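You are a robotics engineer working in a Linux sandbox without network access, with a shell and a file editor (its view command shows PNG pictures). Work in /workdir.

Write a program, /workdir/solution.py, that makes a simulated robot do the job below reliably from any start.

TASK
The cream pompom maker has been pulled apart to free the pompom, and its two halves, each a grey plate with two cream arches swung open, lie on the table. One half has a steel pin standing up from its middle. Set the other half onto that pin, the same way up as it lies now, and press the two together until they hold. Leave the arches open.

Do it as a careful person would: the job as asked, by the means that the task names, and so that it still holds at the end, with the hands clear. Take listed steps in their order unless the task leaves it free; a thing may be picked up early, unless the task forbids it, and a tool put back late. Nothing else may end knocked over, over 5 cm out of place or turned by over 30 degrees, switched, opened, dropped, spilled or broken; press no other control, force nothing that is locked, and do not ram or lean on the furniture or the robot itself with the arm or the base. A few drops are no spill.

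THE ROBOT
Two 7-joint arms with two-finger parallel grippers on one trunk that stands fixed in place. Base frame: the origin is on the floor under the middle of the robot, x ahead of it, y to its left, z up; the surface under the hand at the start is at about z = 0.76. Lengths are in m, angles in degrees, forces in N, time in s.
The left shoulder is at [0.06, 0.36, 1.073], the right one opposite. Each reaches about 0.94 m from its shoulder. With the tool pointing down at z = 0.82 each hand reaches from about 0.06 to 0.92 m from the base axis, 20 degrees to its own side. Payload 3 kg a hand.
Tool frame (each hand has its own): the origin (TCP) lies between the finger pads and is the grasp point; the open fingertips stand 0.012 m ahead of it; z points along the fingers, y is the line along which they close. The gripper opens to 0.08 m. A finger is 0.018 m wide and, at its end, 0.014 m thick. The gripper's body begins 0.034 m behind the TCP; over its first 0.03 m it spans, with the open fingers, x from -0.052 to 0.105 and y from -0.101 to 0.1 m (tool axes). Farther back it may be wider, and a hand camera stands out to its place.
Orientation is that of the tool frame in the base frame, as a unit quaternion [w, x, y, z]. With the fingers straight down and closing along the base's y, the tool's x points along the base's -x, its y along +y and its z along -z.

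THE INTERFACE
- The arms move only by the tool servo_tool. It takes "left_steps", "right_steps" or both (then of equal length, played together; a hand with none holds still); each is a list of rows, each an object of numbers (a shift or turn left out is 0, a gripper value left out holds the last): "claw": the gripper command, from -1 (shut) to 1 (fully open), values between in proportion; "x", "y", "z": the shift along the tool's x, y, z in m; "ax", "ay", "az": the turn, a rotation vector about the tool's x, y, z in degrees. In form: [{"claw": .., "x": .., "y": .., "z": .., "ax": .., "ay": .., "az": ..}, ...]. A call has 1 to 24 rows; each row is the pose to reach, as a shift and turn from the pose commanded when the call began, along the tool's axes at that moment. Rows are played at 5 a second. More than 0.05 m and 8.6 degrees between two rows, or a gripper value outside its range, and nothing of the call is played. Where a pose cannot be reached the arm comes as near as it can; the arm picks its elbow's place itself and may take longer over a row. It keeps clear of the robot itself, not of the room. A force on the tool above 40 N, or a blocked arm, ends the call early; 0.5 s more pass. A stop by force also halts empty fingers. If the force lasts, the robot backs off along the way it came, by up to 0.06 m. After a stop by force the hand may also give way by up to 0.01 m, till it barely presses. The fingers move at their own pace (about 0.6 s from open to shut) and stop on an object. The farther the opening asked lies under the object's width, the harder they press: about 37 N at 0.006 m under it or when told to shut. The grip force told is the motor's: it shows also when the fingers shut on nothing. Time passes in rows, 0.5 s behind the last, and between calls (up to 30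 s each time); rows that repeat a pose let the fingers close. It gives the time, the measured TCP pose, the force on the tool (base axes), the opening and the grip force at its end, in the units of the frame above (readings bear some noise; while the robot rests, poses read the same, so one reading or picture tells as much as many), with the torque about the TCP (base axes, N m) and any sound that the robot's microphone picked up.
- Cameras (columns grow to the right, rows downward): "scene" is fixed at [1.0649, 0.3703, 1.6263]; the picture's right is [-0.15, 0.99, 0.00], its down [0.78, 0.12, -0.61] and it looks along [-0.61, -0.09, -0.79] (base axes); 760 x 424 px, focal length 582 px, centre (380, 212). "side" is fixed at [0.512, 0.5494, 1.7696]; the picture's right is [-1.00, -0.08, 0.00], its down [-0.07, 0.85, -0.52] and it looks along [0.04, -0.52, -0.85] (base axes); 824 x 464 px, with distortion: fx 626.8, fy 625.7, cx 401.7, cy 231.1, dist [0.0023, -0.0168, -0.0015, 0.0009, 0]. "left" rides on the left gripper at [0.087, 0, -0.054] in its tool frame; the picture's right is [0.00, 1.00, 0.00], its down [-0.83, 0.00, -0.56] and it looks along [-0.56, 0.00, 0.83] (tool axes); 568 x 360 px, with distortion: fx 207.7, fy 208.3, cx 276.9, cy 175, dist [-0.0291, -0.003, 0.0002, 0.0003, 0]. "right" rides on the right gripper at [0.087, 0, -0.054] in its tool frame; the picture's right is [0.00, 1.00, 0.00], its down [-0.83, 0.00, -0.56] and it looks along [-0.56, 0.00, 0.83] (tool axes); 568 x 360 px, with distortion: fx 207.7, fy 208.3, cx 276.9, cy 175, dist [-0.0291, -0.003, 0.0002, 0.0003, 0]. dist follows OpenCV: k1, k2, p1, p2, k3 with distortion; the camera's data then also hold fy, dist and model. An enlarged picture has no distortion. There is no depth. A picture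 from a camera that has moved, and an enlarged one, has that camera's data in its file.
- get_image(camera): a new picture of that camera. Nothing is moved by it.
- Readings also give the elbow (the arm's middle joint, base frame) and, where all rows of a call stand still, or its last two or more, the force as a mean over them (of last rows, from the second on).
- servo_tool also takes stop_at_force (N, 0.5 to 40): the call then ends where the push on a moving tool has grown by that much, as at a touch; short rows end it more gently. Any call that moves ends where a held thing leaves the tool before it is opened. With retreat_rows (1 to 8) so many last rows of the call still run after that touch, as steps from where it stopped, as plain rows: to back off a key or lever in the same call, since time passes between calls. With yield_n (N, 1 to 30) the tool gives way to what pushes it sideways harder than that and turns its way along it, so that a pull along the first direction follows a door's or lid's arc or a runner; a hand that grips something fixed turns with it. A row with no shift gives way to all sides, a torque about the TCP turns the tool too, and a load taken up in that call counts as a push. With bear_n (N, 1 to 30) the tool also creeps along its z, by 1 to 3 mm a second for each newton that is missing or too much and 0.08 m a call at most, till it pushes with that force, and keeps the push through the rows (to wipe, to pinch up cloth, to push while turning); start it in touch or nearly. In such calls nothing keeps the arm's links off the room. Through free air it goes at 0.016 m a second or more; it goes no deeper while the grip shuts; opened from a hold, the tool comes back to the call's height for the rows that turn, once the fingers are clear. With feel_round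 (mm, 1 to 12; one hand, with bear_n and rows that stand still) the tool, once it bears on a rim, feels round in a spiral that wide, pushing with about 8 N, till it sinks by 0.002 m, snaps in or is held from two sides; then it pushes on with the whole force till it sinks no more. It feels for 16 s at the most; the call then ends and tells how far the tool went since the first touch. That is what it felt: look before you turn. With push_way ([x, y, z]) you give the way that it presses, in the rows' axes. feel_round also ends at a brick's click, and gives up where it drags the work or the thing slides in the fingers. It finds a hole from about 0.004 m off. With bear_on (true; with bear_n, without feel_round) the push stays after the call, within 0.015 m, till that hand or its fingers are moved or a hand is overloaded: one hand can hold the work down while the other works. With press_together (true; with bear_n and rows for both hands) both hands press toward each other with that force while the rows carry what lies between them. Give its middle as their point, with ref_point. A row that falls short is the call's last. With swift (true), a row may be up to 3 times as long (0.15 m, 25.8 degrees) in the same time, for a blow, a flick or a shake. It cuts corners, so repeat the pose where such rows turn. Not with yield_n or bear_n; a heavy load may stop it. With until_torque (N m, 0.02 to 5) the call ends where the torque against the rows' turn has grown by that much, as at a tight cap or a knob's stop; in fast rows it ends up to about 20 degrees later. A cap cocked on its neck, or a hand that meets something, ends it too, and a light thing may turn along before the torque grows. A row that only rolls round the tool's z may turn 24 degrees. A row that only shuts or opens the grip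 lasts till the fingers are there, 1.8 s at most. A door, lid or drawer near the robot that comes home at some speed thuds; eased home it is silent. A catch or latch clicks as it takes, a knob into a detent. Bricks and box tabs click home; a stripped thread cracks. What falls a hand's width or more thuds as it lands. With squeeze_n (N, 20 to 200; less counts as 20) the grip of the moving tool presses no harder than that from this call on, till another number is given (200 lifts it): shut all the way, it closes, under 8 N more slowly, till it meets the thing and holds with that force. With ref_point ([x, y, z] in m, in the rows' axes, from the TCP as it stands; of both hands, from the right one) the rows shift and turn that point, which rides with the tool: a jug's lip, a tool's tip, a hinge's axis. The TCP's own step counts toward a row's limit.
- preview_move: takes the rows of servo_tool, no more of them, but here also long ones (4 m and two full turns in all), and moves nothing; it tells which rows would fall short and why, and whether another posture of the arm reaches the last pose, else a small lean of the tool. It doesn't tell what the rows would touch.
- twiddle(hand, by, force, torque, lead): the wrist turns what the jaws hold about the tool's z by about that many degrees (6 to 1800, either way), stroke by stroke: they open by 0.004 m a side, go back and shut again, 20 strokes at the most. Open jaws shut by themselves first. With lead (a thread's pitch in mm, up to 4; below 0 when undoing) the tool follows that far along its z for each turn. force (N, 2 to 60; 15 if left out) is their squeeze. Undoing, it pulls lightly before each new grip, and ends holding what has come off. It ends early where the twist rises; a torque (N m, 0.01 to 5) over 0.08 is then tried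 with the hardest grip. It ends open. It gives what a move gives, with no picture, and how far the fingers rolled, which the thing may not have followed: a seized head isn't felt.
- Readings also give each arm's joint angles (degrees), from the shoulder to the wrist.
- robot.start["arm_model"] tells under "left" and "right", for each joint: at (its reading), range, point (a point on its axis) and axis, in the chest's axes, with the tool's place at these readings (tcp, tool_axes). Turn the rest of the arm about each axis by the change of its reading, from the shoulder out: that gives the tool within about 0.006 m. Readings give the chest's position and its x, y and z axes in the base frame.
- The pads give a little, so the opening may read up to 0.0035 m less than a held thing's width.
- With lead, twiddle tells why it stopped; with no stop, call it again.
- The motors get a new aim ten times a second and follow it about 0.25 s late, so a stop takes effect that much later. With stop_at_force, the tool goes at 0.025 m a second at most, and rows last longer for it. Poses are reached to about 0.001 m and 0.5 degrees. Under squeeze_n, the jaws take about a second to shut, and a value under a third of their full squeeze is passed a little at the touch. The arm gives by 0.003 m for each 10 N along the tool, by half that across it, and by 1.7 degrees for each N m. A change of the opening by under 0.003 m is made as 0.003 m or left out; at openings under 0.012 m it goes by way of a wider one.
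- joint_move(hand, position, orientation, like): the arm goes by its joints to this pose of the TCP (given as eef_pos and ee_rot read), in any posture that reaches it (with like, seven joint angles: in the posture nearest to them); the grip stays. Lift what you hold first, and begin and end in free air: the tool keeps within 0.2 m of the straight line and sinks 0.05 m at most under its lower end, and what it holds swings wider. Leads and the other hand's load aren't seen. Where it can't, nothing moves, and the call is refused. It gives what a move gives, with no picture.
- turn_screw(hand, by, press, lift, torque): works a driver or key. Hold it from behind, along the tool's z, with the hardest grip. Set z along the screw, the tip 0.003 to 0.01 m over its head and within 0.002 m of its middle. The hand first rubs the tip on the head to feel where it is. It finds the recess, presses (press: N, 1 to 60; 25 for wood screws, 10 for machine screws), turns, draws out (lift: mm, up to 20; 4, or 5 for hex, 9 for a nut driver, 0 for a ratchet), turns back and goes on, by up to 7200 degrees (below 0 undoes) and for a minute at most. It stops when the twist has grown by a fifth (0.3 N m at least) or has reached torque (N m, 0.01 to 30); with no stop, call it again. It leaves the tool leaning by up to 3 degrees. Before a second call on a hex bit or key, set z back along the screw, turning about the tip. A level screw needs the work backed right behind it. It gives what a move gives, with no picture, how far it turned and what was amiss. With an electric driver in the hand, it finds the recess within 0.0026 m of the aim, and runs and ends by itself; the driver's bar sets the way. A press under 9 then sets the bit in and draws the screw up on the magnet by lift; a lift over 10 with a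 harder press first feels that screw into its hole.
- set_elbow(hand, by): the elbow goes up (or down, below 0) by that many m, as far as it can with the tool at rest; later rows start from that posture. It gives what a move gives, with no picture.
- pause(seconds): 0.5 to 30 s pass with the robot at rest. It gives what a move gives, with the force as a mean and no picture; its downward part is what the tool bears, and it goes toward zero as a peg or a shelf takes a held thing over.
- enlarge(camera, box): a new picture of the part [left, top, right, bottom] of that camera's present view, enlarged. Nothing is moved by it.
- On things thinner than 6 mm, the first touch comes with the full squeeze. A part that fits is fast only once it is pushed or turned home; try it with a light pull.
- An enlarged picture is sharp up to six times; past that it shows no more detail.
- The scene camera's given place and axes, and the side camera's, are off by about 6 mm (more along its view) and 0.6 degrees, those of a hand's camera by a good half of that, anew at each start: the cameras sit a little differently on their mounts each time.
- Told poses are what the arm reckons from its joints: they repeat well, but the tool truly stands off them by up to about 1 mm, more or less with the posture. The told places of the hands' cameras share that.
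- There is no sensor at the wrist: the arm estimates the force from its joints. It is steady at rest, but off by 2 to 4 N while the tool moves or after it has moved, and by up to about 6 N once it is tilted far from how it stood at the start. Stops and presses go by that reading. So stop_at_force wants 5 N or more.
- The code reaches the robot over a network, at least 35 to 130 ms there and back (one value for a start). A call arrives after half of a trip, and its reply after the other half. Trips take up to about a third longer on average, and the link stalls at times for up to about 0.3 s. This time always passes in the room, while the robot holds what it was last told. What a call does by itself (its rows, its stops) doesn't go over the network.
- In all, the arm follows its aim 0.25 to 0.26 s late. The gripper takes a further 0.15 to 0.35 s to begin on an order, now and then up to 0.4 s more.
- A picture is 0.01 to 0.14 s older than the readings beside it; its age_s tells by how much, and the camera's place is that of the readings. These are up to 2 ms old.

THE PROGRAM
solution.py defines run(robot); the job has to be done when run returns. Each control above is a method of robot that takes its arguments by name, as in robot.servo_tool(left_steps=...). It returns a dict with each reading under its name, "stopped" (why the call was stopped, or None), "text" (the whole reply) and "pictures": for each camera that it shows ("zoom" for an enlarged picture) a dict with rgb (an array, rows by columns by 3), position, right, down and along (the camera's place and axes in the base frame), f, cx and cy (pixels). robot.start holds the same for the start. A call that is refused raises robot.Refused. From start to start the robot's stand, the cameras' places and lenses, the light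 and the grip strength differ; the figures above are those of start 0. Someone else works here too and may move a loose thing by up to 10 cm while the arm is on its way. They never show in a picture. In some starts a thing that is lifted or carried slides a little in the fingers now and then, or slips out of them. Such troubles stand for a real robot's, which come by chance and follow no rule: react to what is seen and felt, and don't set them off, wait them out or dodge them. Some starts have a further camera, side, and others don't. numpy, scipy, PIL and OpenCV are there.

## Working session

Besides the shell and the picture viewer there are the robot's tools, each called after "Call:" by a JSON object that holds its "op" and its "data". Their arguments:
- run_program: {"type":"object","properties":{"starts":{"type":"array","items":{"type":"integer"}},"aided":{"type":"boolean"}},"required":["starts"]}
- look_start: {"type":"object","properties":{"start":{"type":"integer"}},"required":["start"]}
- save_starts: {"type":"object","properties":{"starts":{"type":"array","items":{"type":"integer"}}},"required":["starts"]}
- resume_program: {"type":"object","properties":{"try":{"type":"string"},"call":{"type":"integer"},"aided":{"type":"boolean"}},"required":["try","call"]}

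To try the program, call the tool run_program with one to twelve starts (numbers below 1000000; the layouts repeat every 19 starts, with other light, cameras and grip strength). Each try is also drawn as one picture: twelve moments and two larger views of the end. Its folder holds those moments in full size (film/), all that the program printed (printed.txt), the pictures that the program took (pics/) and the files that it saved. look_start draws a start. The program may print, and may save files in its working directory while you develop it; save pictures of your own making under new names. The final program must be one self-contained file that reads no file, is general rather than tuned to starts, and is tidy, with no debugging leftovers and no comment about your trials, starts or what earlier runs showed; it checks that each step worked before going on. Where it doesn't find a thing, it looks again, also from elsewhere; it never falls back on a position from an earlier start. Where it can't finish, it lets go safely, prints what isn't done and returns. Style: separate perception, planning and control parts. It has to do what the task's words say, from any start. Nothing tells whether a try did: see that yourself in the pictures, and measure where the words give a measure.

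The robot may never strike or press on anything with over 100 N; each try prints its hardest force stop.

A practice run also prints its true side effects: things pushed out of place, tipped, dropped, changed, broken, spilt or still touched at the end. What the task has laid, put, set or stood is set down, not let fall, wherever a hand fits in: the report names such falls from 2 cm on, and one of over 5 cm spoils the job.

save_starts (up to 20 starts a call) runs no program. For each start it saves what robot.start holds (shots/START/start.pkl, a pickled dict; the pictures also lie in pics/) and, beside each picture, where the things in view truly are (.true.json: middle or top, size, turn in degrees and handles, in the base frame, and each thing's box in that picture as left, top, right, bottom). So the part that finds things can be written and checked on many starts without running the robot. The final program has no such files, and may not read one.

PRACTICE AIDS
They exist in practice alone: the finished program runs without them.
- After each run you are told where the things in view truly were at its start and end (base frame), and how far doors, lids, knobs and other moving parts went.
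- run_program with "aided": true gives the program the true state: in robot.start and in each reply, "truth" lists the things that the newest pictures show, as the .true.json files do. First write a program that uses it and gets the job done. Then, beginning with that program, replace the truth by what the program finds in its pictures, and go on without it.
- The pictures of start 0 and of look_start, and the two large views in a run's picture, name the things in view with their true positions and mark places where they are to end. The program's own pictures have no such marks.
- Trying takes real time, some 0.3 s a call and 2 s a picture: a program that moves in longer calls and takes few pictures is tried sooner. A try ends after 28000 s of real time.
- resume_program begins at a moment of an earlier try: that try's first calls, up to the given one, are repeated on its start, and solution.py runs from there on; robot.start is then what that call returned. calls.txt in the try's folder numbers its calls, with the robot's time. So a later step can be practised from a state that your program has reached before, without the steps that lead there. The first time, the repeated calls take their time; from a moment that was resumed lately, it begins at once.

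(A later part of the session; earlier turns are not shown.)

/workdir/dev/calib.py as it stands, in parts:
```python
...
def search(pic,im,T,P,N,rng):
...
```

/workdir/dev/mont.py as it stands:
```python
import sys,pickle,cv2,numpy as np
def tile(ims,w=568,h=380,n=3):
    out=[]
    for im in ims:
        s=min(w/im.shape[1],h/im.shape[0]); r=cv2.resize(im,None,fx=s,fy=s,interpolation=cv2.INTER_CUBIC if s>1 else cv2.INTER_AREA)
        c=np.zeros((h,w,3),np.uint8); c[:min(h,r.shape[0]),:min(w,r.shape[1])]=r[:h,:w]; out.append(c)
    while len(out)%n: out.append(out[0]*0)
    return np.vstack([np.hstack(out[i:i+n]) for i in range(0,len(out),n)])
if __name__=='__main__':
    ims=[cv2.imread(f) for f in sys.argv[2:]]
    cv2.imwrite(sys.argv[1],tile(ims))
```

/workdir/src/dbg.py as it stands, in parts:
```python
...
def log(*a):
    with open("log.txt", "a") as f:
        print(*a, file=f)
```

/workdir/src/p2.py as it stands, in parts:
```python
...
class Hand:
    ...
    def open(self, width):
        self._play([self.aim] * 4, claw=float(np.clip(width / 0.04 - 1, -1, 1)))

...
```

```bash
cd /workdir && cat runs/013_start0/log.txt | cut -c1-220; python3 dev/mont.py view/m.png runs/013_start0/dbg*.png
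```

```text
t=4.1 r pos [ 400.2 -499.9  999.8] err [ 0.2  0.1 -0.2] [0.1 0.1 0. ] F [0.  2.9 0.6] open 0.0801 0.2  
t=9.2 l pos [466.  318.6 979.2] err [ 0.2 -0.4 -0.2] [-0.   0.2 -0.1] F [2.1 1.  0.4] open 0.0801 0.0  
t=14.4 l pos [592.2 -35.7 979.1] err [ 0.2  0.3 -0.3] [0.4 0.  0. ] F [2.4 2.3 0.3] open 0.0801 0.0  
t=15.9 l pos [591.7 -36.3 859.5] err [-0.3 -0.3 -0.5] [0.4 0.  0. ] F [1.9 0.5 1.9] open 0.0801 0.1  
view 1 [('loose', 0.93)]
view 2 [('loose', 0.97)]
t=21.0 l pos [597.  -42.3 859.5] err [-0.3  0.4 -0.5] [-0.  -0.1  0. ] F [0.7 1.7 1.3] open 0.0801 0.1  
view 3 [('loose', 0.97)]
t=24.3 l pos [597.2 -42.7 859.7] err [-0.1 -0.  -0.3] [ 0.3 -0.   0. ] F [0.6 0.9 2. ] open 0.0801 0.1  
view 4 [('loose', 0.94)]
t=27.7 l pos [597.4 -42.5 860. ] err [0.1 0.2 0. ] [0.  0.1 0.1] F [ 4.2  0.3 -0.6] open 0.0801 0.0  
view 5 [('loose', 0.96)]
mount [-0.3 -0.1  0.2] [-4.1 -2.2  0.2] 2.838716680826152
view 6 [('loose', 0.92)]
view 7 [('loose', 0.98)]
noted loose half [600.4 -39.5 775.3] 90.0 0.2 0.98 [(array([711.5, 106.2, 788. ]), 34)]
t=31.1 l pos [712.5 174.1 859.9] err [ 0.5  0.1 -0.1] [-0.2  0.  -0.3] F [2.4 2.3 1.7] open 0.0801 0.0  
view 8 [('half ', 0.88)]
view 9 [('half ', 0.97)]
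noted half with the pin [722.6 164.3 762.4] 0.9 0.0 0.97 [(array([707.3,  97.8, 788. ]), 33)]
plan 0.21400211529720153 [-0.2  0.2 -1. ] -44.98049270586286
t=35.7 l pos [656.3  67.2 856. ] err [-0.1  0.1 -0. ] [ 0.1 -0.   0. ] F [-0.2 -1.2  2.5] open 0.0801 0.0  
t=39.6 l pos [601.2 -39.8 851.8] err [ 0.4  0.  -0.2] [ 0.   0.2 -0.1] F [2.2 1.2 1.1] open 0.0801 0.0  
t=41.4 l pos [601.2 -39.8 851.8] err [ 0.4  0.  -0.2] [ 0.   0.2 -0.1] F [2.2 1.3 1.3] open 0.062 0.2  
view 10 [('loose', 0.97)]
t=44.3 l pos [601.  -39.3 802. ] err [ 0.2  0.8 -0.1] [-0.2  0.2 -0. ] F [2.4 0.  2.2] open 0.062 0.0  
view 11 [('loose', 0.96)]
t=46.2 l pos [600.8 -40.5 777.4] err [ 0.1 -0.3  0.2] [ 0.   0.  -0.2] F [1.2 2.3 2.2] open 0.062 0.0  
view 12 [('loose', 0.95)]
t=48.5 l pos [600.9 -40.8 777.5] err [ 0.2 -0.6  0.3] [ 0.   0.  -0.2] F [0.7 2.6 5.1] open 0.0458 35.3  
seat 0.16590897921946568 180
t=50.6 l pos [600.9 -40.2 851.3] err [0.2 0.  0.3] [ 0.   0.  -0.2] F [1.7 1.3 0.8] open 0.0458 35.8  
t=55.2 l pos [723.6 165.2 851.9] err [-0.1  0.   0.6] [ 0.1 -0.1  0. ] F [4.  0.7 0.2] open 0.0458 35.7  
view 13 [('loose', 1.0), ('half ', 0.77)]
pair [ 1.   1.6 87.1] slant [-0.2 -0.2] [-0.  0.] twist -0.1 grip [-1.   0.7  2.6] low [722.3 164.3 762.1]
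t=57.3 l pos [722.6 163.7 813.2] err [-0.1  0.1 -0.1] [ 0.2 -0.2  0. ] F [1.7 1.8 0.7] open 0.0458 35.4  
view 14 [('loose', 1.0), ('half ', 0.89)]
pair [-0.1  0.2 48.9] slant [-0.1  0.1] [ 0. -0.] twist -0.0 grip [-0.8  0.5  2. ] low [722.5 164.  762.1]
t=58.6 l pos [722.7 163.6 805.7] err [-0.1  0.2 -0.2] [ 0.1 -0.3  0. ] F [3.1 2.2 0.2] open 0.0458 35.4  
view 15 [('loose', 1.0), ('half ', 0.86)]
pair [ 0.2  0.3 41. ] slant [-0.1  0.1] [ 0. -0.] twist 0.1 grip [-1.1  0.6  2.1] low [722.4 164.  762.4]
t=60.0 l pos [722.7 163.7 797.3] err [ 0.1  0.6 -0.4] [-0.  -0.3  0. ] F [3.1 1.8 0.9] open 0.0458 35.5  
view 16 [('loose', 1.0), ('half ', 0.79)]
pair [ 0.1  0.1 33. ] slant [-0.1  0. ] [-0.  0.] twist 0.0 grip [-0.9  0.5  2.4] low [722.3 164.1 761.8]
t=61.6 l pos [723.2 163.5 795.5] err [0.6 0.4 2.8] [ 0.1 -0.3  0. ] F [1.3 2.3 7.7] open 0.0458 35.7  
t=63.0 l pos [723.4 163.4 795.5] err [1.3 0.1 4.8] [ 0.1 -0.3  0. ] F [ 1.   2.5 11.6] open 0.0458 35.7  
t=64.3 l pos [723.5 163.6 795.4] err [ 2.1 -0.   6.7] [-0.  -0.3  0. ] F [ 1.9  0.3 13.6] open 0.0458 35.3  
t=65.7 l pos [723.4 163.8 795.4] err [2.8 0.1 8.7] [-0.  -0.3  0. ] F [ 2.7  0.4 16.5] open 0.0458 35.1  
t=67.0 l pos [723.6 163.5 795.3] err [ 3.7 -0.1 10.6] [ 0.2 -0.4  0.1] F [ 1.3  1.6 20.4] open 0.0458 35.7  
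t=68.4 l pos [723.2 163.4 794.1] err [ 4.2 -0.4 11.4] [ 0.2 -0.4  0.1] F [ 3.4  0.4 21.8] open 0.0458 35.4  ['heard: snap']
t=69.7 l pos [723.1 163.5 794.3] err [ 0.5  0.4 -0.4] [ 0.  -0.1  0. ] F [2.  1.2 2.3] open 0.0458 35.4  
snapped True
view 17 [('loose', 1.0), ('half ', 0.71)]
pair [ 0. -0. 30.] slant [0.4 0.2] [-0.  0.] twist -0.7 grip [-1.2  0.7  2.2] low [722.9 164.4 761.9]
t=71.1 l pos [723.3 163.4 800.1] err [ 0.7  0.3 -0.6] [-0.  0.  0.] F [3.2 1.6 0.1] open 0.0458 35.6  
view 18 [('loose', 1.0), ('half ', 0.85)]
pair [-0.1 -0.2 30.5] slant [0.4 0.2] [-0.  0.] twist -1.0 grip [-0.8  0.6  2.1] low [723.1 164.2 767.4]
t=72.5 l pos [723.4 163.5 794.5] err [ 0.8  0.4 -0.2] [-0.  0.  0.] F [4.2 2.3 0.1] open 0.0458 35.7  
t=74.1 l pos [722.4 163.3 794.8] err [-0.2  0.2  0.1] [-0.  0.  0.] F [3.7 0.4 0.1] open 0.0579 0.1  
t=76.2 l pos [722.7 162.8 869.1] err [ 0.1 -0.3 -0.6] [0.1 0.1 0. ] F [ 3.2 -0.1 -1.1] open 0.0579 0.1  
Done: the halves are pressed together and hold.
```

View /workdir/runs/013_start0/film.png

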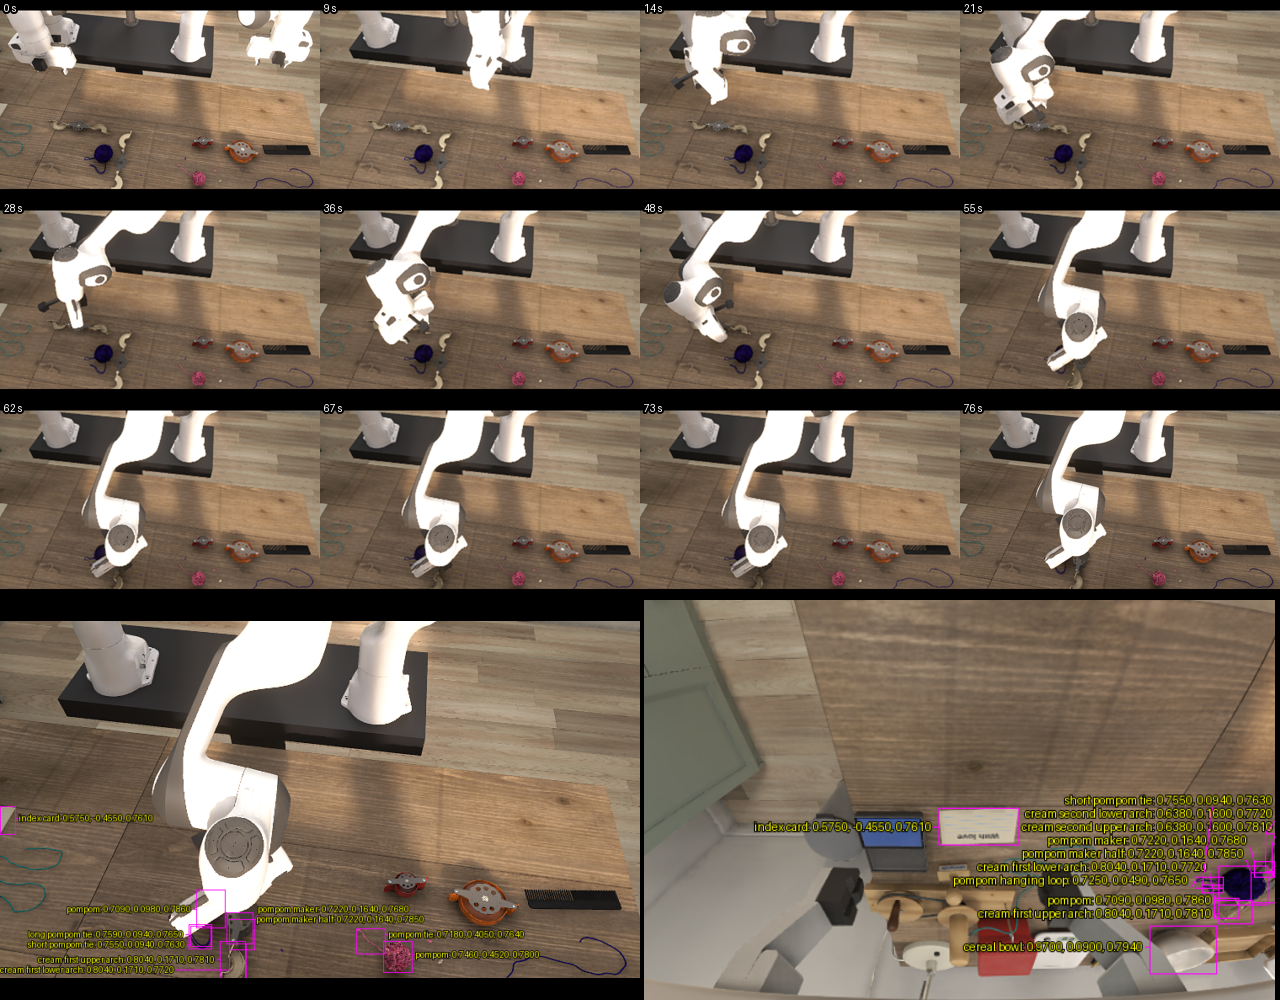

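View /workdir/view/m.png

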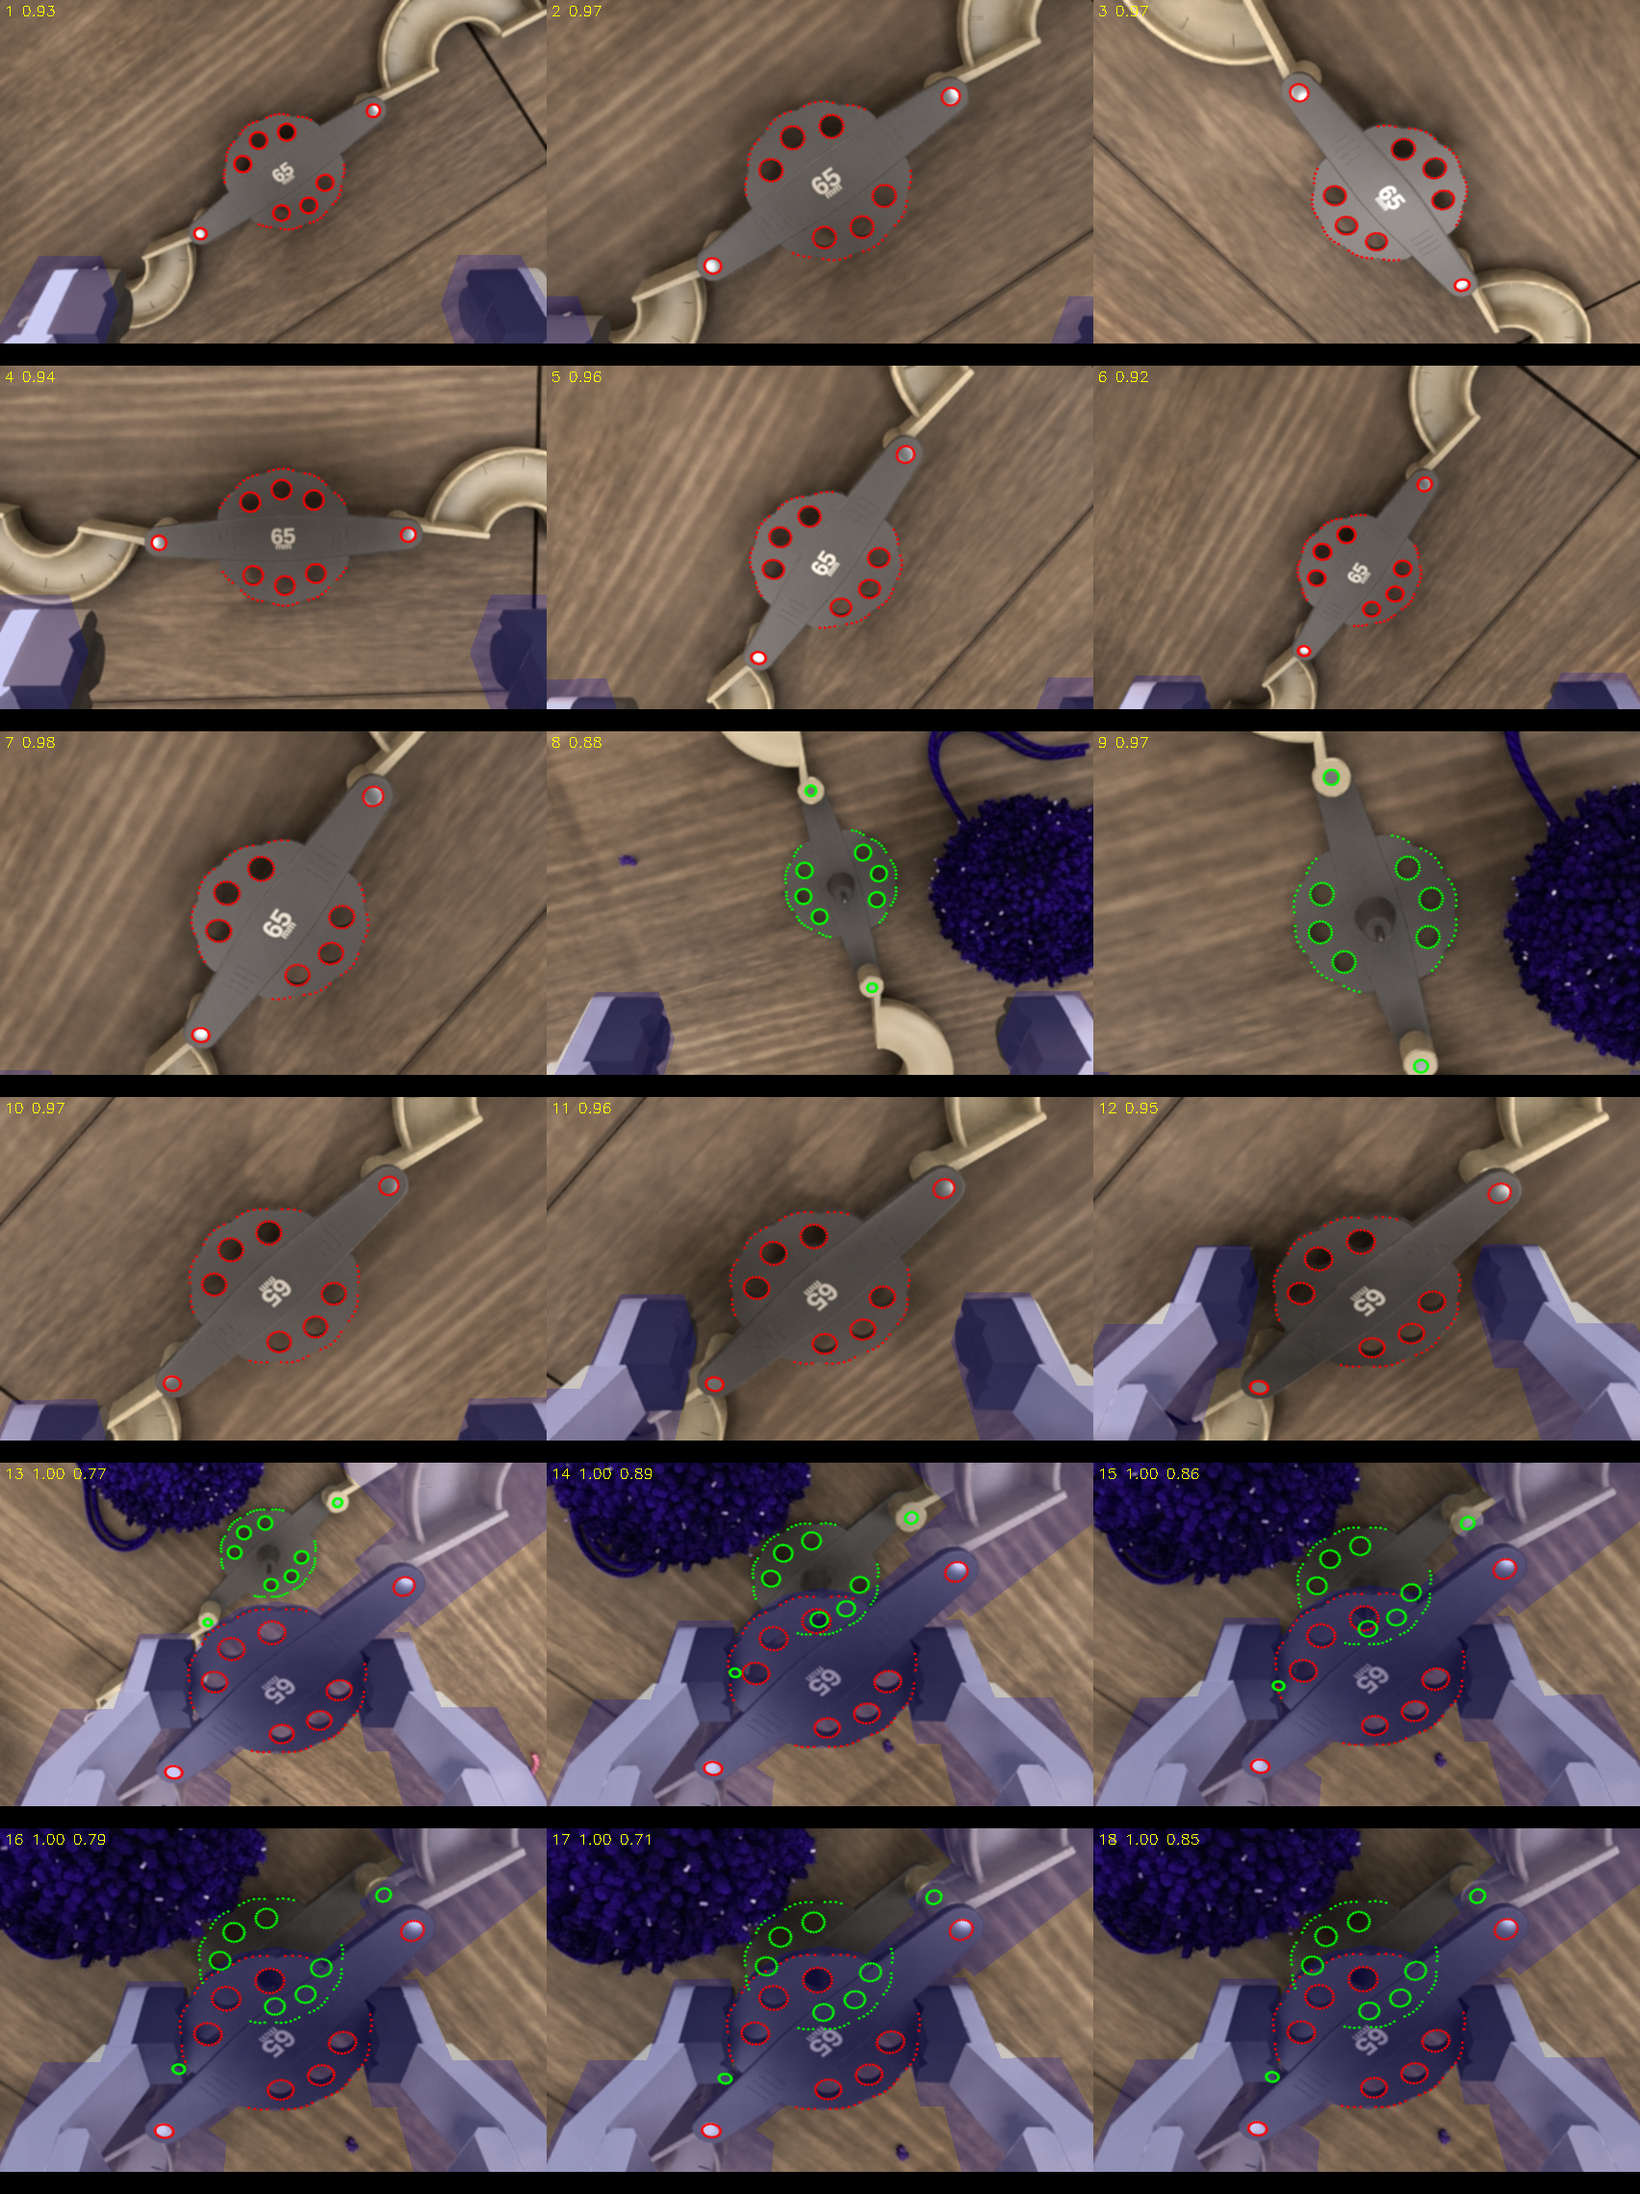

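```bash
cd /workdir && cat > dev/summary.py <<'EOF'
import sys,glob,re,os
runs=sorted(glob.glob('runs/*'))
first=int(sys.argv[1])
for r in runs:
    n=int(os.path.basename(r).split('_')[0])
    if n<first or not os.path.exists(r+'/log.txt'): continue
    if len(sys.argv)>2 and n>int(sys.argv[2]): continue
    L=open(r+'/log.txt').read().split('\n')
    out=[]
    moves=[l for l in L if l.startswith('t=')]
    for i,l in enumerate(moves):
        if 'heard' in l:
            f=lambda l: re.search(r'F \[(.*?)\]',l).group(1).split()[2]
            out.append(f"{re.search(r'heard: ([^]]*)',l).group(1)[:30]} F{f(moves[i-1])}/{f(l)}")
    q=[float(x) for l in L if l.startswith('view') for x in re.findall(r', ([0-9.]+)\)',l)]
    none=sum(l.count('None') for l in L if l.startswith('view'))
    mis=[l.split()[-1][:4] for l in L if l.startswith('mount')]
    grip=max(float(re.search(r'open \S+ (\S+)',l).group(1)) for l in moves)
    print(os.path.basename(r),moves[-1].split()[0],'grip',grip,'minq',min(q,default=0),'none',none,'mis',mis,'pairs',sum(l.startswith('pair') for l in L),out,[l[:60] for l in L if l.startswith(('Setback','Not','Done'))])
EOF
python3 dev/summary.py 13
```

```text
013_start0 t=76.2 grip 35.8 minq 0.71 none 0 mis ['2.83'] pairs 6 ["snap' F20.4/21.8"] ['Done: the halves are pressed together and hold.']
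```

Call:
{"op": "run_program", "data": {"starts": [1,2,3,4,5,6]}}

```text
start 1: the program ran to its end; ended at 76 s after 51 calls; force stops 0; side effects: none; picture: runs/014_start1/film.png
truly, at the start (base frame, m): cream second lower arch middle [0.689, 0.11, 0.772], turned to 168.0 degrees (shut 0.0, open 180.0); loose yarn middle [0.757, -0.371, 0.773]; cream first upper arch middle [0.655, -0.173, 0.765], turned to 172.0 degrees (shut 0.0, open 180.0); cream second upper arch middle [0.647, -0.007, 0.765], turned to 168.0 degrees (shut 0.0, open 180.0); red first upper arch middle [0.644, 0.405, 0.782], turned to 0.0 degrees (shut 0.0, open 180.0); pompom maker half middle [0.65, 0.41, 0.785], turned -78.0 degrees; red first lower arch middle [0.644, 0.405, 0.771], turned to 0.0 degrees (shut 0.0, open 180.0); red second upper arch middle [0.656, 0.415, 0.782], turned to -0.0 degrees (shut 0.0, open 180.0); pompom maker middle [0.65, 0.41, 0.768], turned -78.0 degrees; red second lower arch middle [0.656, 0.415, 0.771], turned to -0.0 degrees (shut 0.0, open 180.0); pompom middle [0.759, 0.048, 0.786]; pompom maker half middle [0.65, -0.09, 0.768], turned -90.0 degrees; index card middle [0.625, -0.505, 0.761], turned -87.0 degrees; pompom maker middle [0.772, 0.114, 0.768], turned 1.0 degrees; rubber stamp middle [0.73, -0.545, 0.798], turned -84.0 degrees; yarn winder spindle middle [0.825, -0.535, 0.83], turned to 0.0 degrees (shut 0.0, open 360.0)
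truly, at the end (base frame, m): pompom maker half middle [0.772, 0.115, 0.785], turned -5.0 degrees; pompom middle [0.759, 0.048, 0.786]; pompom maker middle [0.772, 0.115, 0.768], turned 1.0 degrees; cream second upper arch middle [0.689, 0.12, 0.781], turned to 168.2 degrees (shut 0.0, open 180.0); cream first upper arch middle [0.855, 0.113, 0.781], turned to 172.1 degrees (shut 0.0, open 180.0); cream second lower arch middle [0.689, 0.111, 0.772], turned to 168.0 degrees (shut 0.0, open 180.0); cream first lower arch middle [0.855, 0.122, 0.772], turned to 172.0 degrees (shut 0.0, open 180.0); long pompom tie middle [0.809, 0.044, 0.765]; short pompom tie middle [0.805, 0.044, 0.763]; yarn snippet middle [0.808, 0.198, 0.761], turned -98.0 degrees; pompom hanging loop middle [0.775, -0.001, 0.765]; pompom tie middle [0.768, 0.355, 0.764]; cereal bowl middle [1.02, 0.04, 0.794], turned -90.0 degrees; pompom middle [0.796, 0.402, 0.78]; index card middle [0.625, -0.505, 0.761], turned -87.0 degrees; pompom maker half middle [0.65, 0.41, 0.785], turned -78.0 degrees
truly, parts that move: cream second lower arch turns from 0 (shut) to 180 (open) degrees: 168 at the start, 168 to 168 on the way, 168 at the end; cream first upper arch turns from 0 (shut) to 180 (open) degrees: 172 at the start, 171.8 to 172.1 on the way, 172.1 at the end; cream second upper arch turns from 0 (shut) to 180 (open) degrees: 168 at the start, 167.8 to 168.2 on the way, 168.2 at the end; red first upper arch turns from 0 (shut) to 180 (open) degrees: 0 at the start, 0 to 0 on the way, 0 at the end; red first lower arch turns from 0 (shut) to 180 (open) degrees: 0 at the start, 0 to 0 on the way, 0 at the end; red second upper arch turns from 0 (shut) to 180 (open) degrees: -0 at the start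, -0 to -0 on the way, -0 at the end; red second lower arch turns from 0 (shut) to 180 (open) degrees: -0 at the start, -0 to -0 on the way, -0 at the end; yarn winder spindle turns from 0 (shut) to 360 (open) degrees: 0 at the start, 0 to 0 on the way, 0 at the end
Done: the halves are pressed together and hold.

start 2: the program ran to its end; ended at 76 s after 51 calls; force stops 0; side effects: none; picture: runs/014_start2/film.png
truly, at the start (base frame, m): cream first upper arch middle [0.705, -0.173, 0.765], turned to 172.0 degrees (shut 0.0, open 180.0); pompom maker half middle [0.7, -0.09, 0.768], turned -90.0 degrees; pompom maker half middle [0.7, 0.41, 0.785], turned -78.0 degrees; red first upper arch middle [0.694, 0.405, 0.782], turned to 0.0 degrees (shut 0.0, open 180.0); red first lower arch middle [0.694, 0.405, 0.771], turned to 0.0 degrees (shut 0.0, open 180.0); index card middle [0.675, -0.505, 0.761], turned -87.0 degrees; red second upper arch middle [0.706, 0.415, 0.782], turned to -0.0 degrees (shut 0.0, open 180.0); loose yarn middle [0.807, -0.371, 0.773]; cream second upper arch middle [0.697, -0.007, 0.765], turned to 168.0 degrees (shut 0.0, open 180.0); red second lower arch middle [0.706, 0.415, 0.771], turned to -0.0 degrees (shut 0.0, open 180.0); pompom maker middle [0.7, 0.41, 0.768], turned -78.0 degrees; cream second lower arch middle [0.739, 0.11, 0.772], turned to 168.0 degrees (shut 0.0, open 180.0); yarn snippet middle [0.77, 0.35, 0.761], turned 4.0 degrees; rubber stamp middle [0.78, -0.545, 0.798], turned -84.0 degrees; orange first upper arch middle [0.699, 0.554, 0.781], turned to 0.0 degrees (shut 0.0, open 180.0); pompom tie middle [0.819, 0.355, 0.764]
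truly, at the end (base frame, m): pompom maker half middle [0.822, 0.114, 0.785], turned 1.0 degrees; pompom middle [0.809, 0.048, 0.786]; pompom maker middle [0.822, 0.114, 0.768], turned 1.0 degrees; cream second upper arch middle [0.739, 0.11, 0.781], turned to 168.0 degrees (shut 0.0, open 180.0); cream first upper arch middle [0.905, 0.12, 0.781], turned to 172.0 degrees (shut 0.0, open 180.0); cream second lower arch middle [0.739, 0.11, 0.772], turned to 168.0 degrees (shut 0.0, open 180.0); cream first lower arch middle [0.905, 0.121, 0.772], turned to 172.0 degrees (shut 0.0, open 180.0); long pompom tie middle [0.859, 0.044, 0.765]; short pompom tie middle [0.855, 0.044, 0.763]; yarn snippet middle [0.858, 0.198, 0.761], turned -98.0 degrees; pompom hanging loop middle [0.825, -0.001, 0.765]; pompom tie middle [0.819, 0.355, 0.764]; yarn snippet middle [0.77, 0.35, 0.761], turned 4.0 degrees; cereal bowl middle [1.07, 0.04, 0.794], turned -90.0 degrees; pompom middle [0.846, 0.402, 0.78]; pompom maker half middle [0.7, 0.41, 0.785], turned -78.0 degrees
truly, parts that move: cream first upper arch turns from 0 (shut) to 180 (open) degrees: 172 at the start, 172 to 172 on the way, 172 at the end; red first upper arch turns from 0 (shut) to 180 (open) degrees: 0 at the start, 0 to 0 on the way, 0 at the end; red first lower arch turns from 0 (shut) to 180 (open) degrees: 0 at the start, 0 to 0 on the way, 0 at the end; red second upper arch turns from 0 (shut) to 180 (open) degrees: -0 at the start, -0 to -0 on the way, -0 at the end; cream second upper arch turns from 0 (shut) to 180 (open) degrees: 168 at the start, 168 to 168 on the way, 168 at the end; red second lower arch turns from 0 (shut) to 180 (open) degrees: -0 at the start, -0 to -0 on the way, -0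 at the end; cream second lower arch turns from 0 (shut) to 180 (open) degrees: 168 at the start, 168 to 168 on the way, 168 at the end; orange first upper arch turns from 0 (shut) to 180 (open) degrees: 0 at the start, 0 to 0 on the way, 0 at the end
Done: the halves are pressed together and hold.

start 3: the program ran to its end; ended at 74 s after 49 calls; force stops 0; side effects: none; picture: runs/014_start3/film.png
truly, at the start (base frame, m): cream second lower arch middle [0.639, 0.16, 0.772], turned to 168.0 degrees (shut 0.0, open 180.0); cream first upper arch middle [0.605, -0.123, 0.765], turned to 172.0 degrees (shut 0.0, open 180.0); pompom maker half middle [0.6, -0.04, 0.768], turned -90.0 degrees; pompom maker middle [0.722, 0.164, 0.768], turned 1.0 degrees; pompom middle [0.709, 0.098, 0.786]; yarn snippet middle [0.67, 0.4, 0.761], turned 4.0 degrees; pompom maker half middle [0.6, 0.46, 0.785], turned -78.0 degrees; red first upper arch middle [0.594, 0.455, 0.782], turned to 0.0 degrees (shut 0.0, open 180.0); red first lower arch middle [0.594, 0.455, 0.771], turned to 0.0 degrees (shut 0.0, open 180.0); red second upper arch middle [0.606, 0.465, 0.782], turned to -0.0 degrees (shut 0.0, open 180.0); cream second upper arch middle [0.597, 0.043, 0.765], turned to 168.0 degrees (shut 0.0, open 180.0); pompom tie middle [0.719, 0.405, 0.764]; red second lower arch middle [0.606, 0.465, 0.771], turned to -0.0 degrees (shut 0.0, open 180.0); pompom maker middle [0.6, 0.46, 0.768], turned -78.0 degrees; loose yarn middle [0.707, -0.321, 0.773]; cream first lower arch middle [0.805, 0.171, 0.772], turned to 172.0 degrees (shut 0.0, open 180.0)
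truly, at the end (base frame, m): pompom maker half middle [0.722, 0.165, 0.785], turned -179.0 degrees; pompom middle [0.709, 0.098, 0.786]; pompom maker middle [0.722, 0.165, 0.768], turned 2.0 degrees; cream first upper arch middle [0.639, 0.158, 0.781], turned to 172.0 degrees (shut 0.0, open 180.0); cream second upper arch middle [0.805, 0.169, 0.781], turned to 168.0 degrees (shut 0.0, open 180.0); cream second lower arch middle [0.639, 0.159, 0.772], turned to 168.0 degrees (shut 0.0, open 180.0); cream first lower arch middle [0.805, 0.173, 0.772], turned to 172.0 degrees (shut 0.0, open 180.0); long pompom tie middle [0.759, 0.094, 0.765]; short pompom tie middle [0.755, 0.094, 0.763]; yarn snippet middle [0.758, 0.248, 0.761], turned -98.0 degrees; pompom hanging loop middle [0.725, 0.049, 0.765]; pompom tie middle [0.719, 0.405, 0.764]; yarn snippet middle [0.67, 0.4, 0.761], turned 4.0 degrees; cereal bowl middle [0.97, 0.09, 0.794], turned -90.0 degrees; index card middle [0.575, -0.455, 0.761], turned -87.0 degrees; pompom middle [0.746, 0.452, 0.78]
truly, parts that move: cream second lower arch turns from 0 (shut) to 180 (open) degrees: 168 at the start, 168 to 168 on the way, 168 at the end; cream first upper arch turns from 0 (shut) to 180 (open) degrees: 172 at the start, 172 to 172 on the way, 172 at the end; red first upper arch turns from 0 (shut) to 180 (open) degrees: 0 at the start, 0 to 0 on the way, 0 at the end; red first lower arch turns from 0 (shut) to 180 (open) degrees: 0 at the start, 0 to 0 on the way, 0 at the end; red second upper arch turns from 0 (shut) to 180 (open) degrees: -0 at the start, -0 to -0 on the way, -0 at the end; cream second upper arch turns from 0 (shut) to 180 (open) degrees: 168 at the start, 168 to 168 on the way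, 168 at the end; red second lower arch turns from 0 (shut) to 180 (open) degrees: -0 at the start, -0 to -0 on the way, -0 at the end; cream first lower arch turns from 0 (shut) to 180 (open) degrees: 172 at the start, 172 to 172 on the way, 172 at the end
Done: the halves are pressed together and hold.

start 4: the program ran to its end; ended at 74 s after 52 calls; force stops 0; side effects: none; picture: runs/014_start4/film.png
truly, at the start (base frame, m): cream second lower arch middle [0.689, 0.11, 0.772], turned to 168.0 degrees (shut 0.0, open 180.0); pompom maker half middle [0.65, 0.41, 0.785], turned -78.0 degrees; red first upper arch middle [0.644, 0.405, 0.782], turned to 0.0 degrees (shut 0.0, open 180.0); red first lower arch middle [0.644, 0.405, 0.771], turned to 0.0 degrees (shut 0.0, open 180.0); red second upper arch middle [0.656, 0.415, 0.782], turned to -0.0 degrees (shut 0.0, open 180.0); pompom maker middle [0.772, 0.114, 0.768], turned 1.0 degrees; red second lower arch middle [0.656, 0.415, 0.771], turned to -0.0 degrees (shut 0.0, open 180.0); pompom middle [0.759, 0.048, 0.786]; pompom maker middle [0.65, 0.41, 0.768], turned -78.0 degrees; pompom tie middle [0.769, 0.355, 0.764]; cream first upper arch middle [0.655, -0.173, 0.765], turned to 172.0 degrees (shut 0.0, open 180.0); pompom maker half middle [0.65, -0.09, 0.768], turned -90.0 degrees; cream second upper arch middle [0.647, -0.007, 0.765], turned to 168.0 degrees (shut 0.0, open 180.0); pompom middle [0.796, 0.402, 0.78]; cream first lower arch middle [0.855, 0.121, 0.772], turned to 172.0 degrees (shut 0.0, open 180.0); short pompom tie middle [0.805, 0.044, 0.763]
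truly, at the end (base frame, m): pompom maker half middle [0.772, 0.114, 0.785], turned 1.0 degrees; pompom middle [0.759, 0.048, 0.786]; pompom maker middle [0.772, 0.114, 0.768], turned 1.0 degrees; cream second upper arch middle [0.689, 0.111, 0.781], turned to 168.0 degrees (shut 0.0, open 180.0); cream first upper arch middle [0.855, 0.121, 0.781], turned to 172.0 degrees (shut 0.0, open 180.0); cream second lower arch middle [0.689, 0.11, 0.772], turned to 168.0 degrees (shut 0.0, open 180.0); cream first lower arch middle [0.855, 0.122, 0.772], turned to 172.0 degrees (shut 0.0, open 180.0); long pompom tie middle [0.809, 0.044, 0.765]; short pompom tie middle [0.805, 0.044, 0.763]; yarn snippet middle [0.808, 0.198, 0.761], turned -98.0 degrees; pompom hanging loop middle [0.775, -0.001, 0.765]; pompom tie middle [0.769, 0.355, 0.764]; cereal bowl middle [1.02, 0.04, 0.794], turned -90.0 degrees; pompom middle [0.796, 0.402, 0.78]; index card middle [0.625, -0.505, 0.761], turned -87.0 degrees; pompom maker half middle [0.65, 0.41, 0.785], turned -78.0 degrees
truly, parts that move: cream second lower arch turns from 0 (shut) to 180 (open) degrees: 168 at the start, 168 to 168 on the way, 168 at the end; red first upper arch turns from 0 (shut) to 180 (open) degrees: 0 at the start, 0 to 0 on the way, 0 at the end; red first lower arch turns from 0 (shut) to 180 (open) degrees: 0 at the start, 0 to 0 on the way, 0 at the end; red second upper arch turns from 0 (shut) to 180 (open) degrees: -0 at the start, -0 to -0 on the way, -0 at the end; red second lower arch turns from 0 (shut) to 180 (open) degrees: -0 at the start, -0 to -0 on the way, -0 at the end; cream first upper arch turns from 0 (shut) to 180 (open) degrees: 172 at the start, 172 to 172 on the way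, 172 at the end; cream second upper arch turns from 0 (shut) to 180 (open) degrees: 168 at the start, 168 to 168 on the way, 168 at the end; cream first lower arch turns from 0 (shut) to 180 (open) degrees: 172 at the start, 172 to 172 on the way, 172 at the end
Done: the halves are pressed together and hold.

start 5: the program ran to its end; ended at 78 s after 53 calls; force stops 0; side effects: none; picture: runs/014_start5/film.png
truly, at the start (base frame, m): cream first upper arch middle [0.705, -0.173, 0.765], turned to 172.0 degrees (shut 0.0, open 180.0); pompom maker half middle [0.7, -0.09, 0.768], turned -90.0 degrees; cream second upper arch middle [0.697, -0.007, 0.765], turned to 168.0 degrees (shut 0.0, open 180.0); red first upper arch middle [0.694, 0.405, 0.782], turned to 0.0 degrees (shut 0.0, open 180.0); pompom maker half middle [0.7, 0.41, 0.785], turned -78.0 degrees; red first lower arch middle [0.694, 0.405, 0.771], turned to 0.0 degrees (shut 0.0, open 180.0); cream second lower arch middle [0.739, 0.11, 0.772], turned to 168.0 degrees (shut 0.0, open 180.0); red second upper arch middle [0.706, 0.415, 0.782], turned to -0.0 degrees (shut 0.0, open 180.0); pompom maker middle [0.7, 0.41, 0.768], turned -78.0 degrees; red second lower arch middle [0.706, 0.415, 0.771], turned to -0.0 degrees (shut 0.0, open 180.0); loose yarn middle [0.807, -0.371, 0.773]; pompom maker middle [0.822, 0.114, 0.768], turned 1.0 degrees; pompom tie middle [0.819, 0.355, 0.764]; pompom middle [0.809, 0.048, 0.786]; pompom hanging loop middle [0.825, -0.001, 0.765]; index card middle [0.675, -0.505, 0.761], turned -87.0 degrees
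truly, at the end (base frame, m): pompom maker half middle [0.822, 0.115, 0.785], turned 9.0 degrees; pompom middle [0.809, 0.048, 0.786]; pompom maker middle [0.822, 0.115, 0.768], turned 1.0 degrees; cream second upper arch middle [0.74, 0.099, 0.781], turned to 168.0 degrees (shut 0.0, open 180.0); cream first upper arch middle [0.903, 0.132, 0.781], turned to 171.6 degrees (shut 0.0, open 180.0); cream second lower arch middle [0.739, 0.111, 0.772], turned to 168.0 degrees (shut 0.0, open 180.0); cream first lower arch middle [0.905, 0.121, 0.772], turned to 172.0 degrees (shut 0.0, open 180.0); long pompom tie middle [0.859, 0.044, 0.765]; short pompom tie middle [0.855, 0.044, 0.763]; yarn snippet middle [0.858, 0.198, 0.761], turned -98.0 degrees; pompom hanging loop middle [0.825, -0.001, 0.765]; pompom tie middle [0.819, 0.355, 0.764]; yarn snippet middle [0.77, 0.35, 0.761], turned 4.0 degrees; cereal bowl middle [1.07, 0.04, 0.794], turned -90.0 degrees; pompom middle [0.846, 0.402, 0.78]; pompom maker half middle [0.7, 0.41, 0.785], turned -78.0 degrees
truly, parts that move: cream first upper arch turns from 0 (shut) to 180 (open) degrees: 172 at the start, 171.6 to 172 on the way, 171.6 at the end; cream second upper arch turns from 0 (shut) to 180 (open) degrees: 168 at the start, 168 to 168 on the way, 168 at the end; red first upper arch turns from 0 (shut) to 180 (open) degrees: 0 at the start, 0 to 0 on the way, 0 at the end; red first lower arch turns from 0 (shut) to 180 (open) degrees: 0 at the start, 0 to 0 on the way, 0 at the end; cream second lower arch turns from 0 (shut) to 180 (open) degrees: 168 at the start, 168 to 168 on the way, 168 at the end; red second upper arch turns from 0 (shut) to 180 (open) degrees: -0 at the start, -0 to -0 on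 the way, -0 at the end; red second lower arch turns from 0 (shut) to 180 (open) degrees: -0 at the start, -0 to -0 on the way, -0 at the end; orange first upper arch turns from 0 (shut) to 180 (open) degrees: 0 at the start, 0 to 0 on the way, 0 at the end
Done: the halves are pressed together and hold.

start 6: the program ran to its end; ended at 80 s after 52 calls; force stops 0; side effects: none; picture: runs/014_start6/film.png
truly, at the start (base frame, m): cream first upper arch middle [0.605, -0.123, 0.765], turned to 172.0 degrees (shut 0.0, open 180.0); pompom maker half middle [0.6, 0.46, 0.785], turned -78.0 degrees; pompom maker half middle [0.6, -0.04, 0.768], turned -90.0 degrees; red first upper arch middle [0.594, 0.455, 0.782], turned to 0.0 degrees (shut 0.0, open 180.0); red second upper arch middle [0.606, 0.465, 0.782], turned to -0.0 degrees (shut 0.0, open 180.0); red first lower arch middle [0.594, 0.455, 0.771], turned to 0.0 degrees (shut 0.0, open 180.0); red second lower arch middle [0.606, 0.465, 0.771], turned to -0.0 degrees (shut 0.0, open 180.0); cream second upper arch middle [0.597, 0.043, 0.765], turned to 168.0 degrees (shut 0.0, open 180.0); pompom tie middle [0.719, 0.405, 0.764]; pompom middle [0.746, 0.452, 0.78]; loose yarn middle [0.707, -0.321, 0.773]; cream second lower arch middle [0.639, 0.16, 0.772], turned to 168.0 degrees (shut 0.0, open 180.0); pompom maker half middle [0.615, 0.605, 0.785], turned -98.0 degrees; orange first upper arch middle [0.599, 0.604, 0.781], turned to 0.0 degrees (shut 0.0, open 180.0); orange first lower arch middle [0.599, 0.604, 0.772], turned to 0.0 degrees (shut 0.0, open 180.0); orange second upper arch middle [0.631, 0.606, 0.781], turned to -0.0 degrees (shut 0.0, open 180.0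)
truly, at the end (base frame, m): pompom maker half middle [0.722, 0.164, 0.785], turned 1.0 degrees; pompom middle [0.709, 0.098, 0.786]; pompom maker middle [0.722, 0.164, 0.768], turned 1.0 degrees; cream second upper arch middle [0.639, 0.16, 0.781], turned to 168.0 degrees (shut 0.0, open 180.0); cream first upper arch middle [0.805, 0.17, 0.781], turned to 172.0 degrees (shut 0.0, open 180.0); cream second lower arch middle [0.639, 0.16, 0.772], turned to 168.0 degrees (shut 0.0, open 180.0); cream first lower arch middle [0.805, 0.17, 0.772], turned to 172.0 degrees (shut 0.0, open 180.0); long pompom tie middle [0.759, 0.094, 0.765]; short pompom tie middle [0.755, 0.094, 0.763]; yarn snippet middle [0.758, 0.248, 0.761], turned -98.0 degrees; pompom hanging loop middle [0.725, 0.049, 0.765]; pompom tie middle [0.719, 0.405, 0.764]; yarn snippet middle [0.67, 0.4, 0.761], turned 4.0 degrees; cereal bowl middle [0.97, 0.09, 0.794], turned -90.0 degrees; index card middle [0.575, -0.455, 0.761], turned -87.0 degrees; pompom middle [0.746, 0.452, 0.78]
truly, parts that move: cream first upper arch turns from 0 (shut) to 180 (open) degrees: 172 at the start, 172 to 172 on the way, 172 at the end; red first upper arch turns from 0 (shut) to 180 (open) degrees: 0 at the start, 0 to 0 on the way, 0 at the end; red second upper arch turns from 0 (shut) to 180 (open) degrees: -0 at the start, -0 to -0 on the way, -0 at the end; red first lower arch turns from 0 (shut) to 180 (open) degrees: 0 at the start, 0 to 0 on the way, 0 at the end; red second lower arch turns from 0 (shut) to 180 (open) degrees: -0 at the start, -0 to -0 on the way, -0 at the end; cream second upper arch turns from 0 (shut) to 180 (open) degrees: 168 at the start, 168 to 168 on the way, 168 at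 the end; cream second lower arch turns from 0 (shut) to 180 (open) degrees: 168 at the start, 168 to 168 on the way, 168 at the end; orange first upper arch turns from 0 (shut) to 180 (open) degrees: 0 at the start, 0 to 0 on the way, 0 at the end
Done: the halves are pressed together and hold.
```

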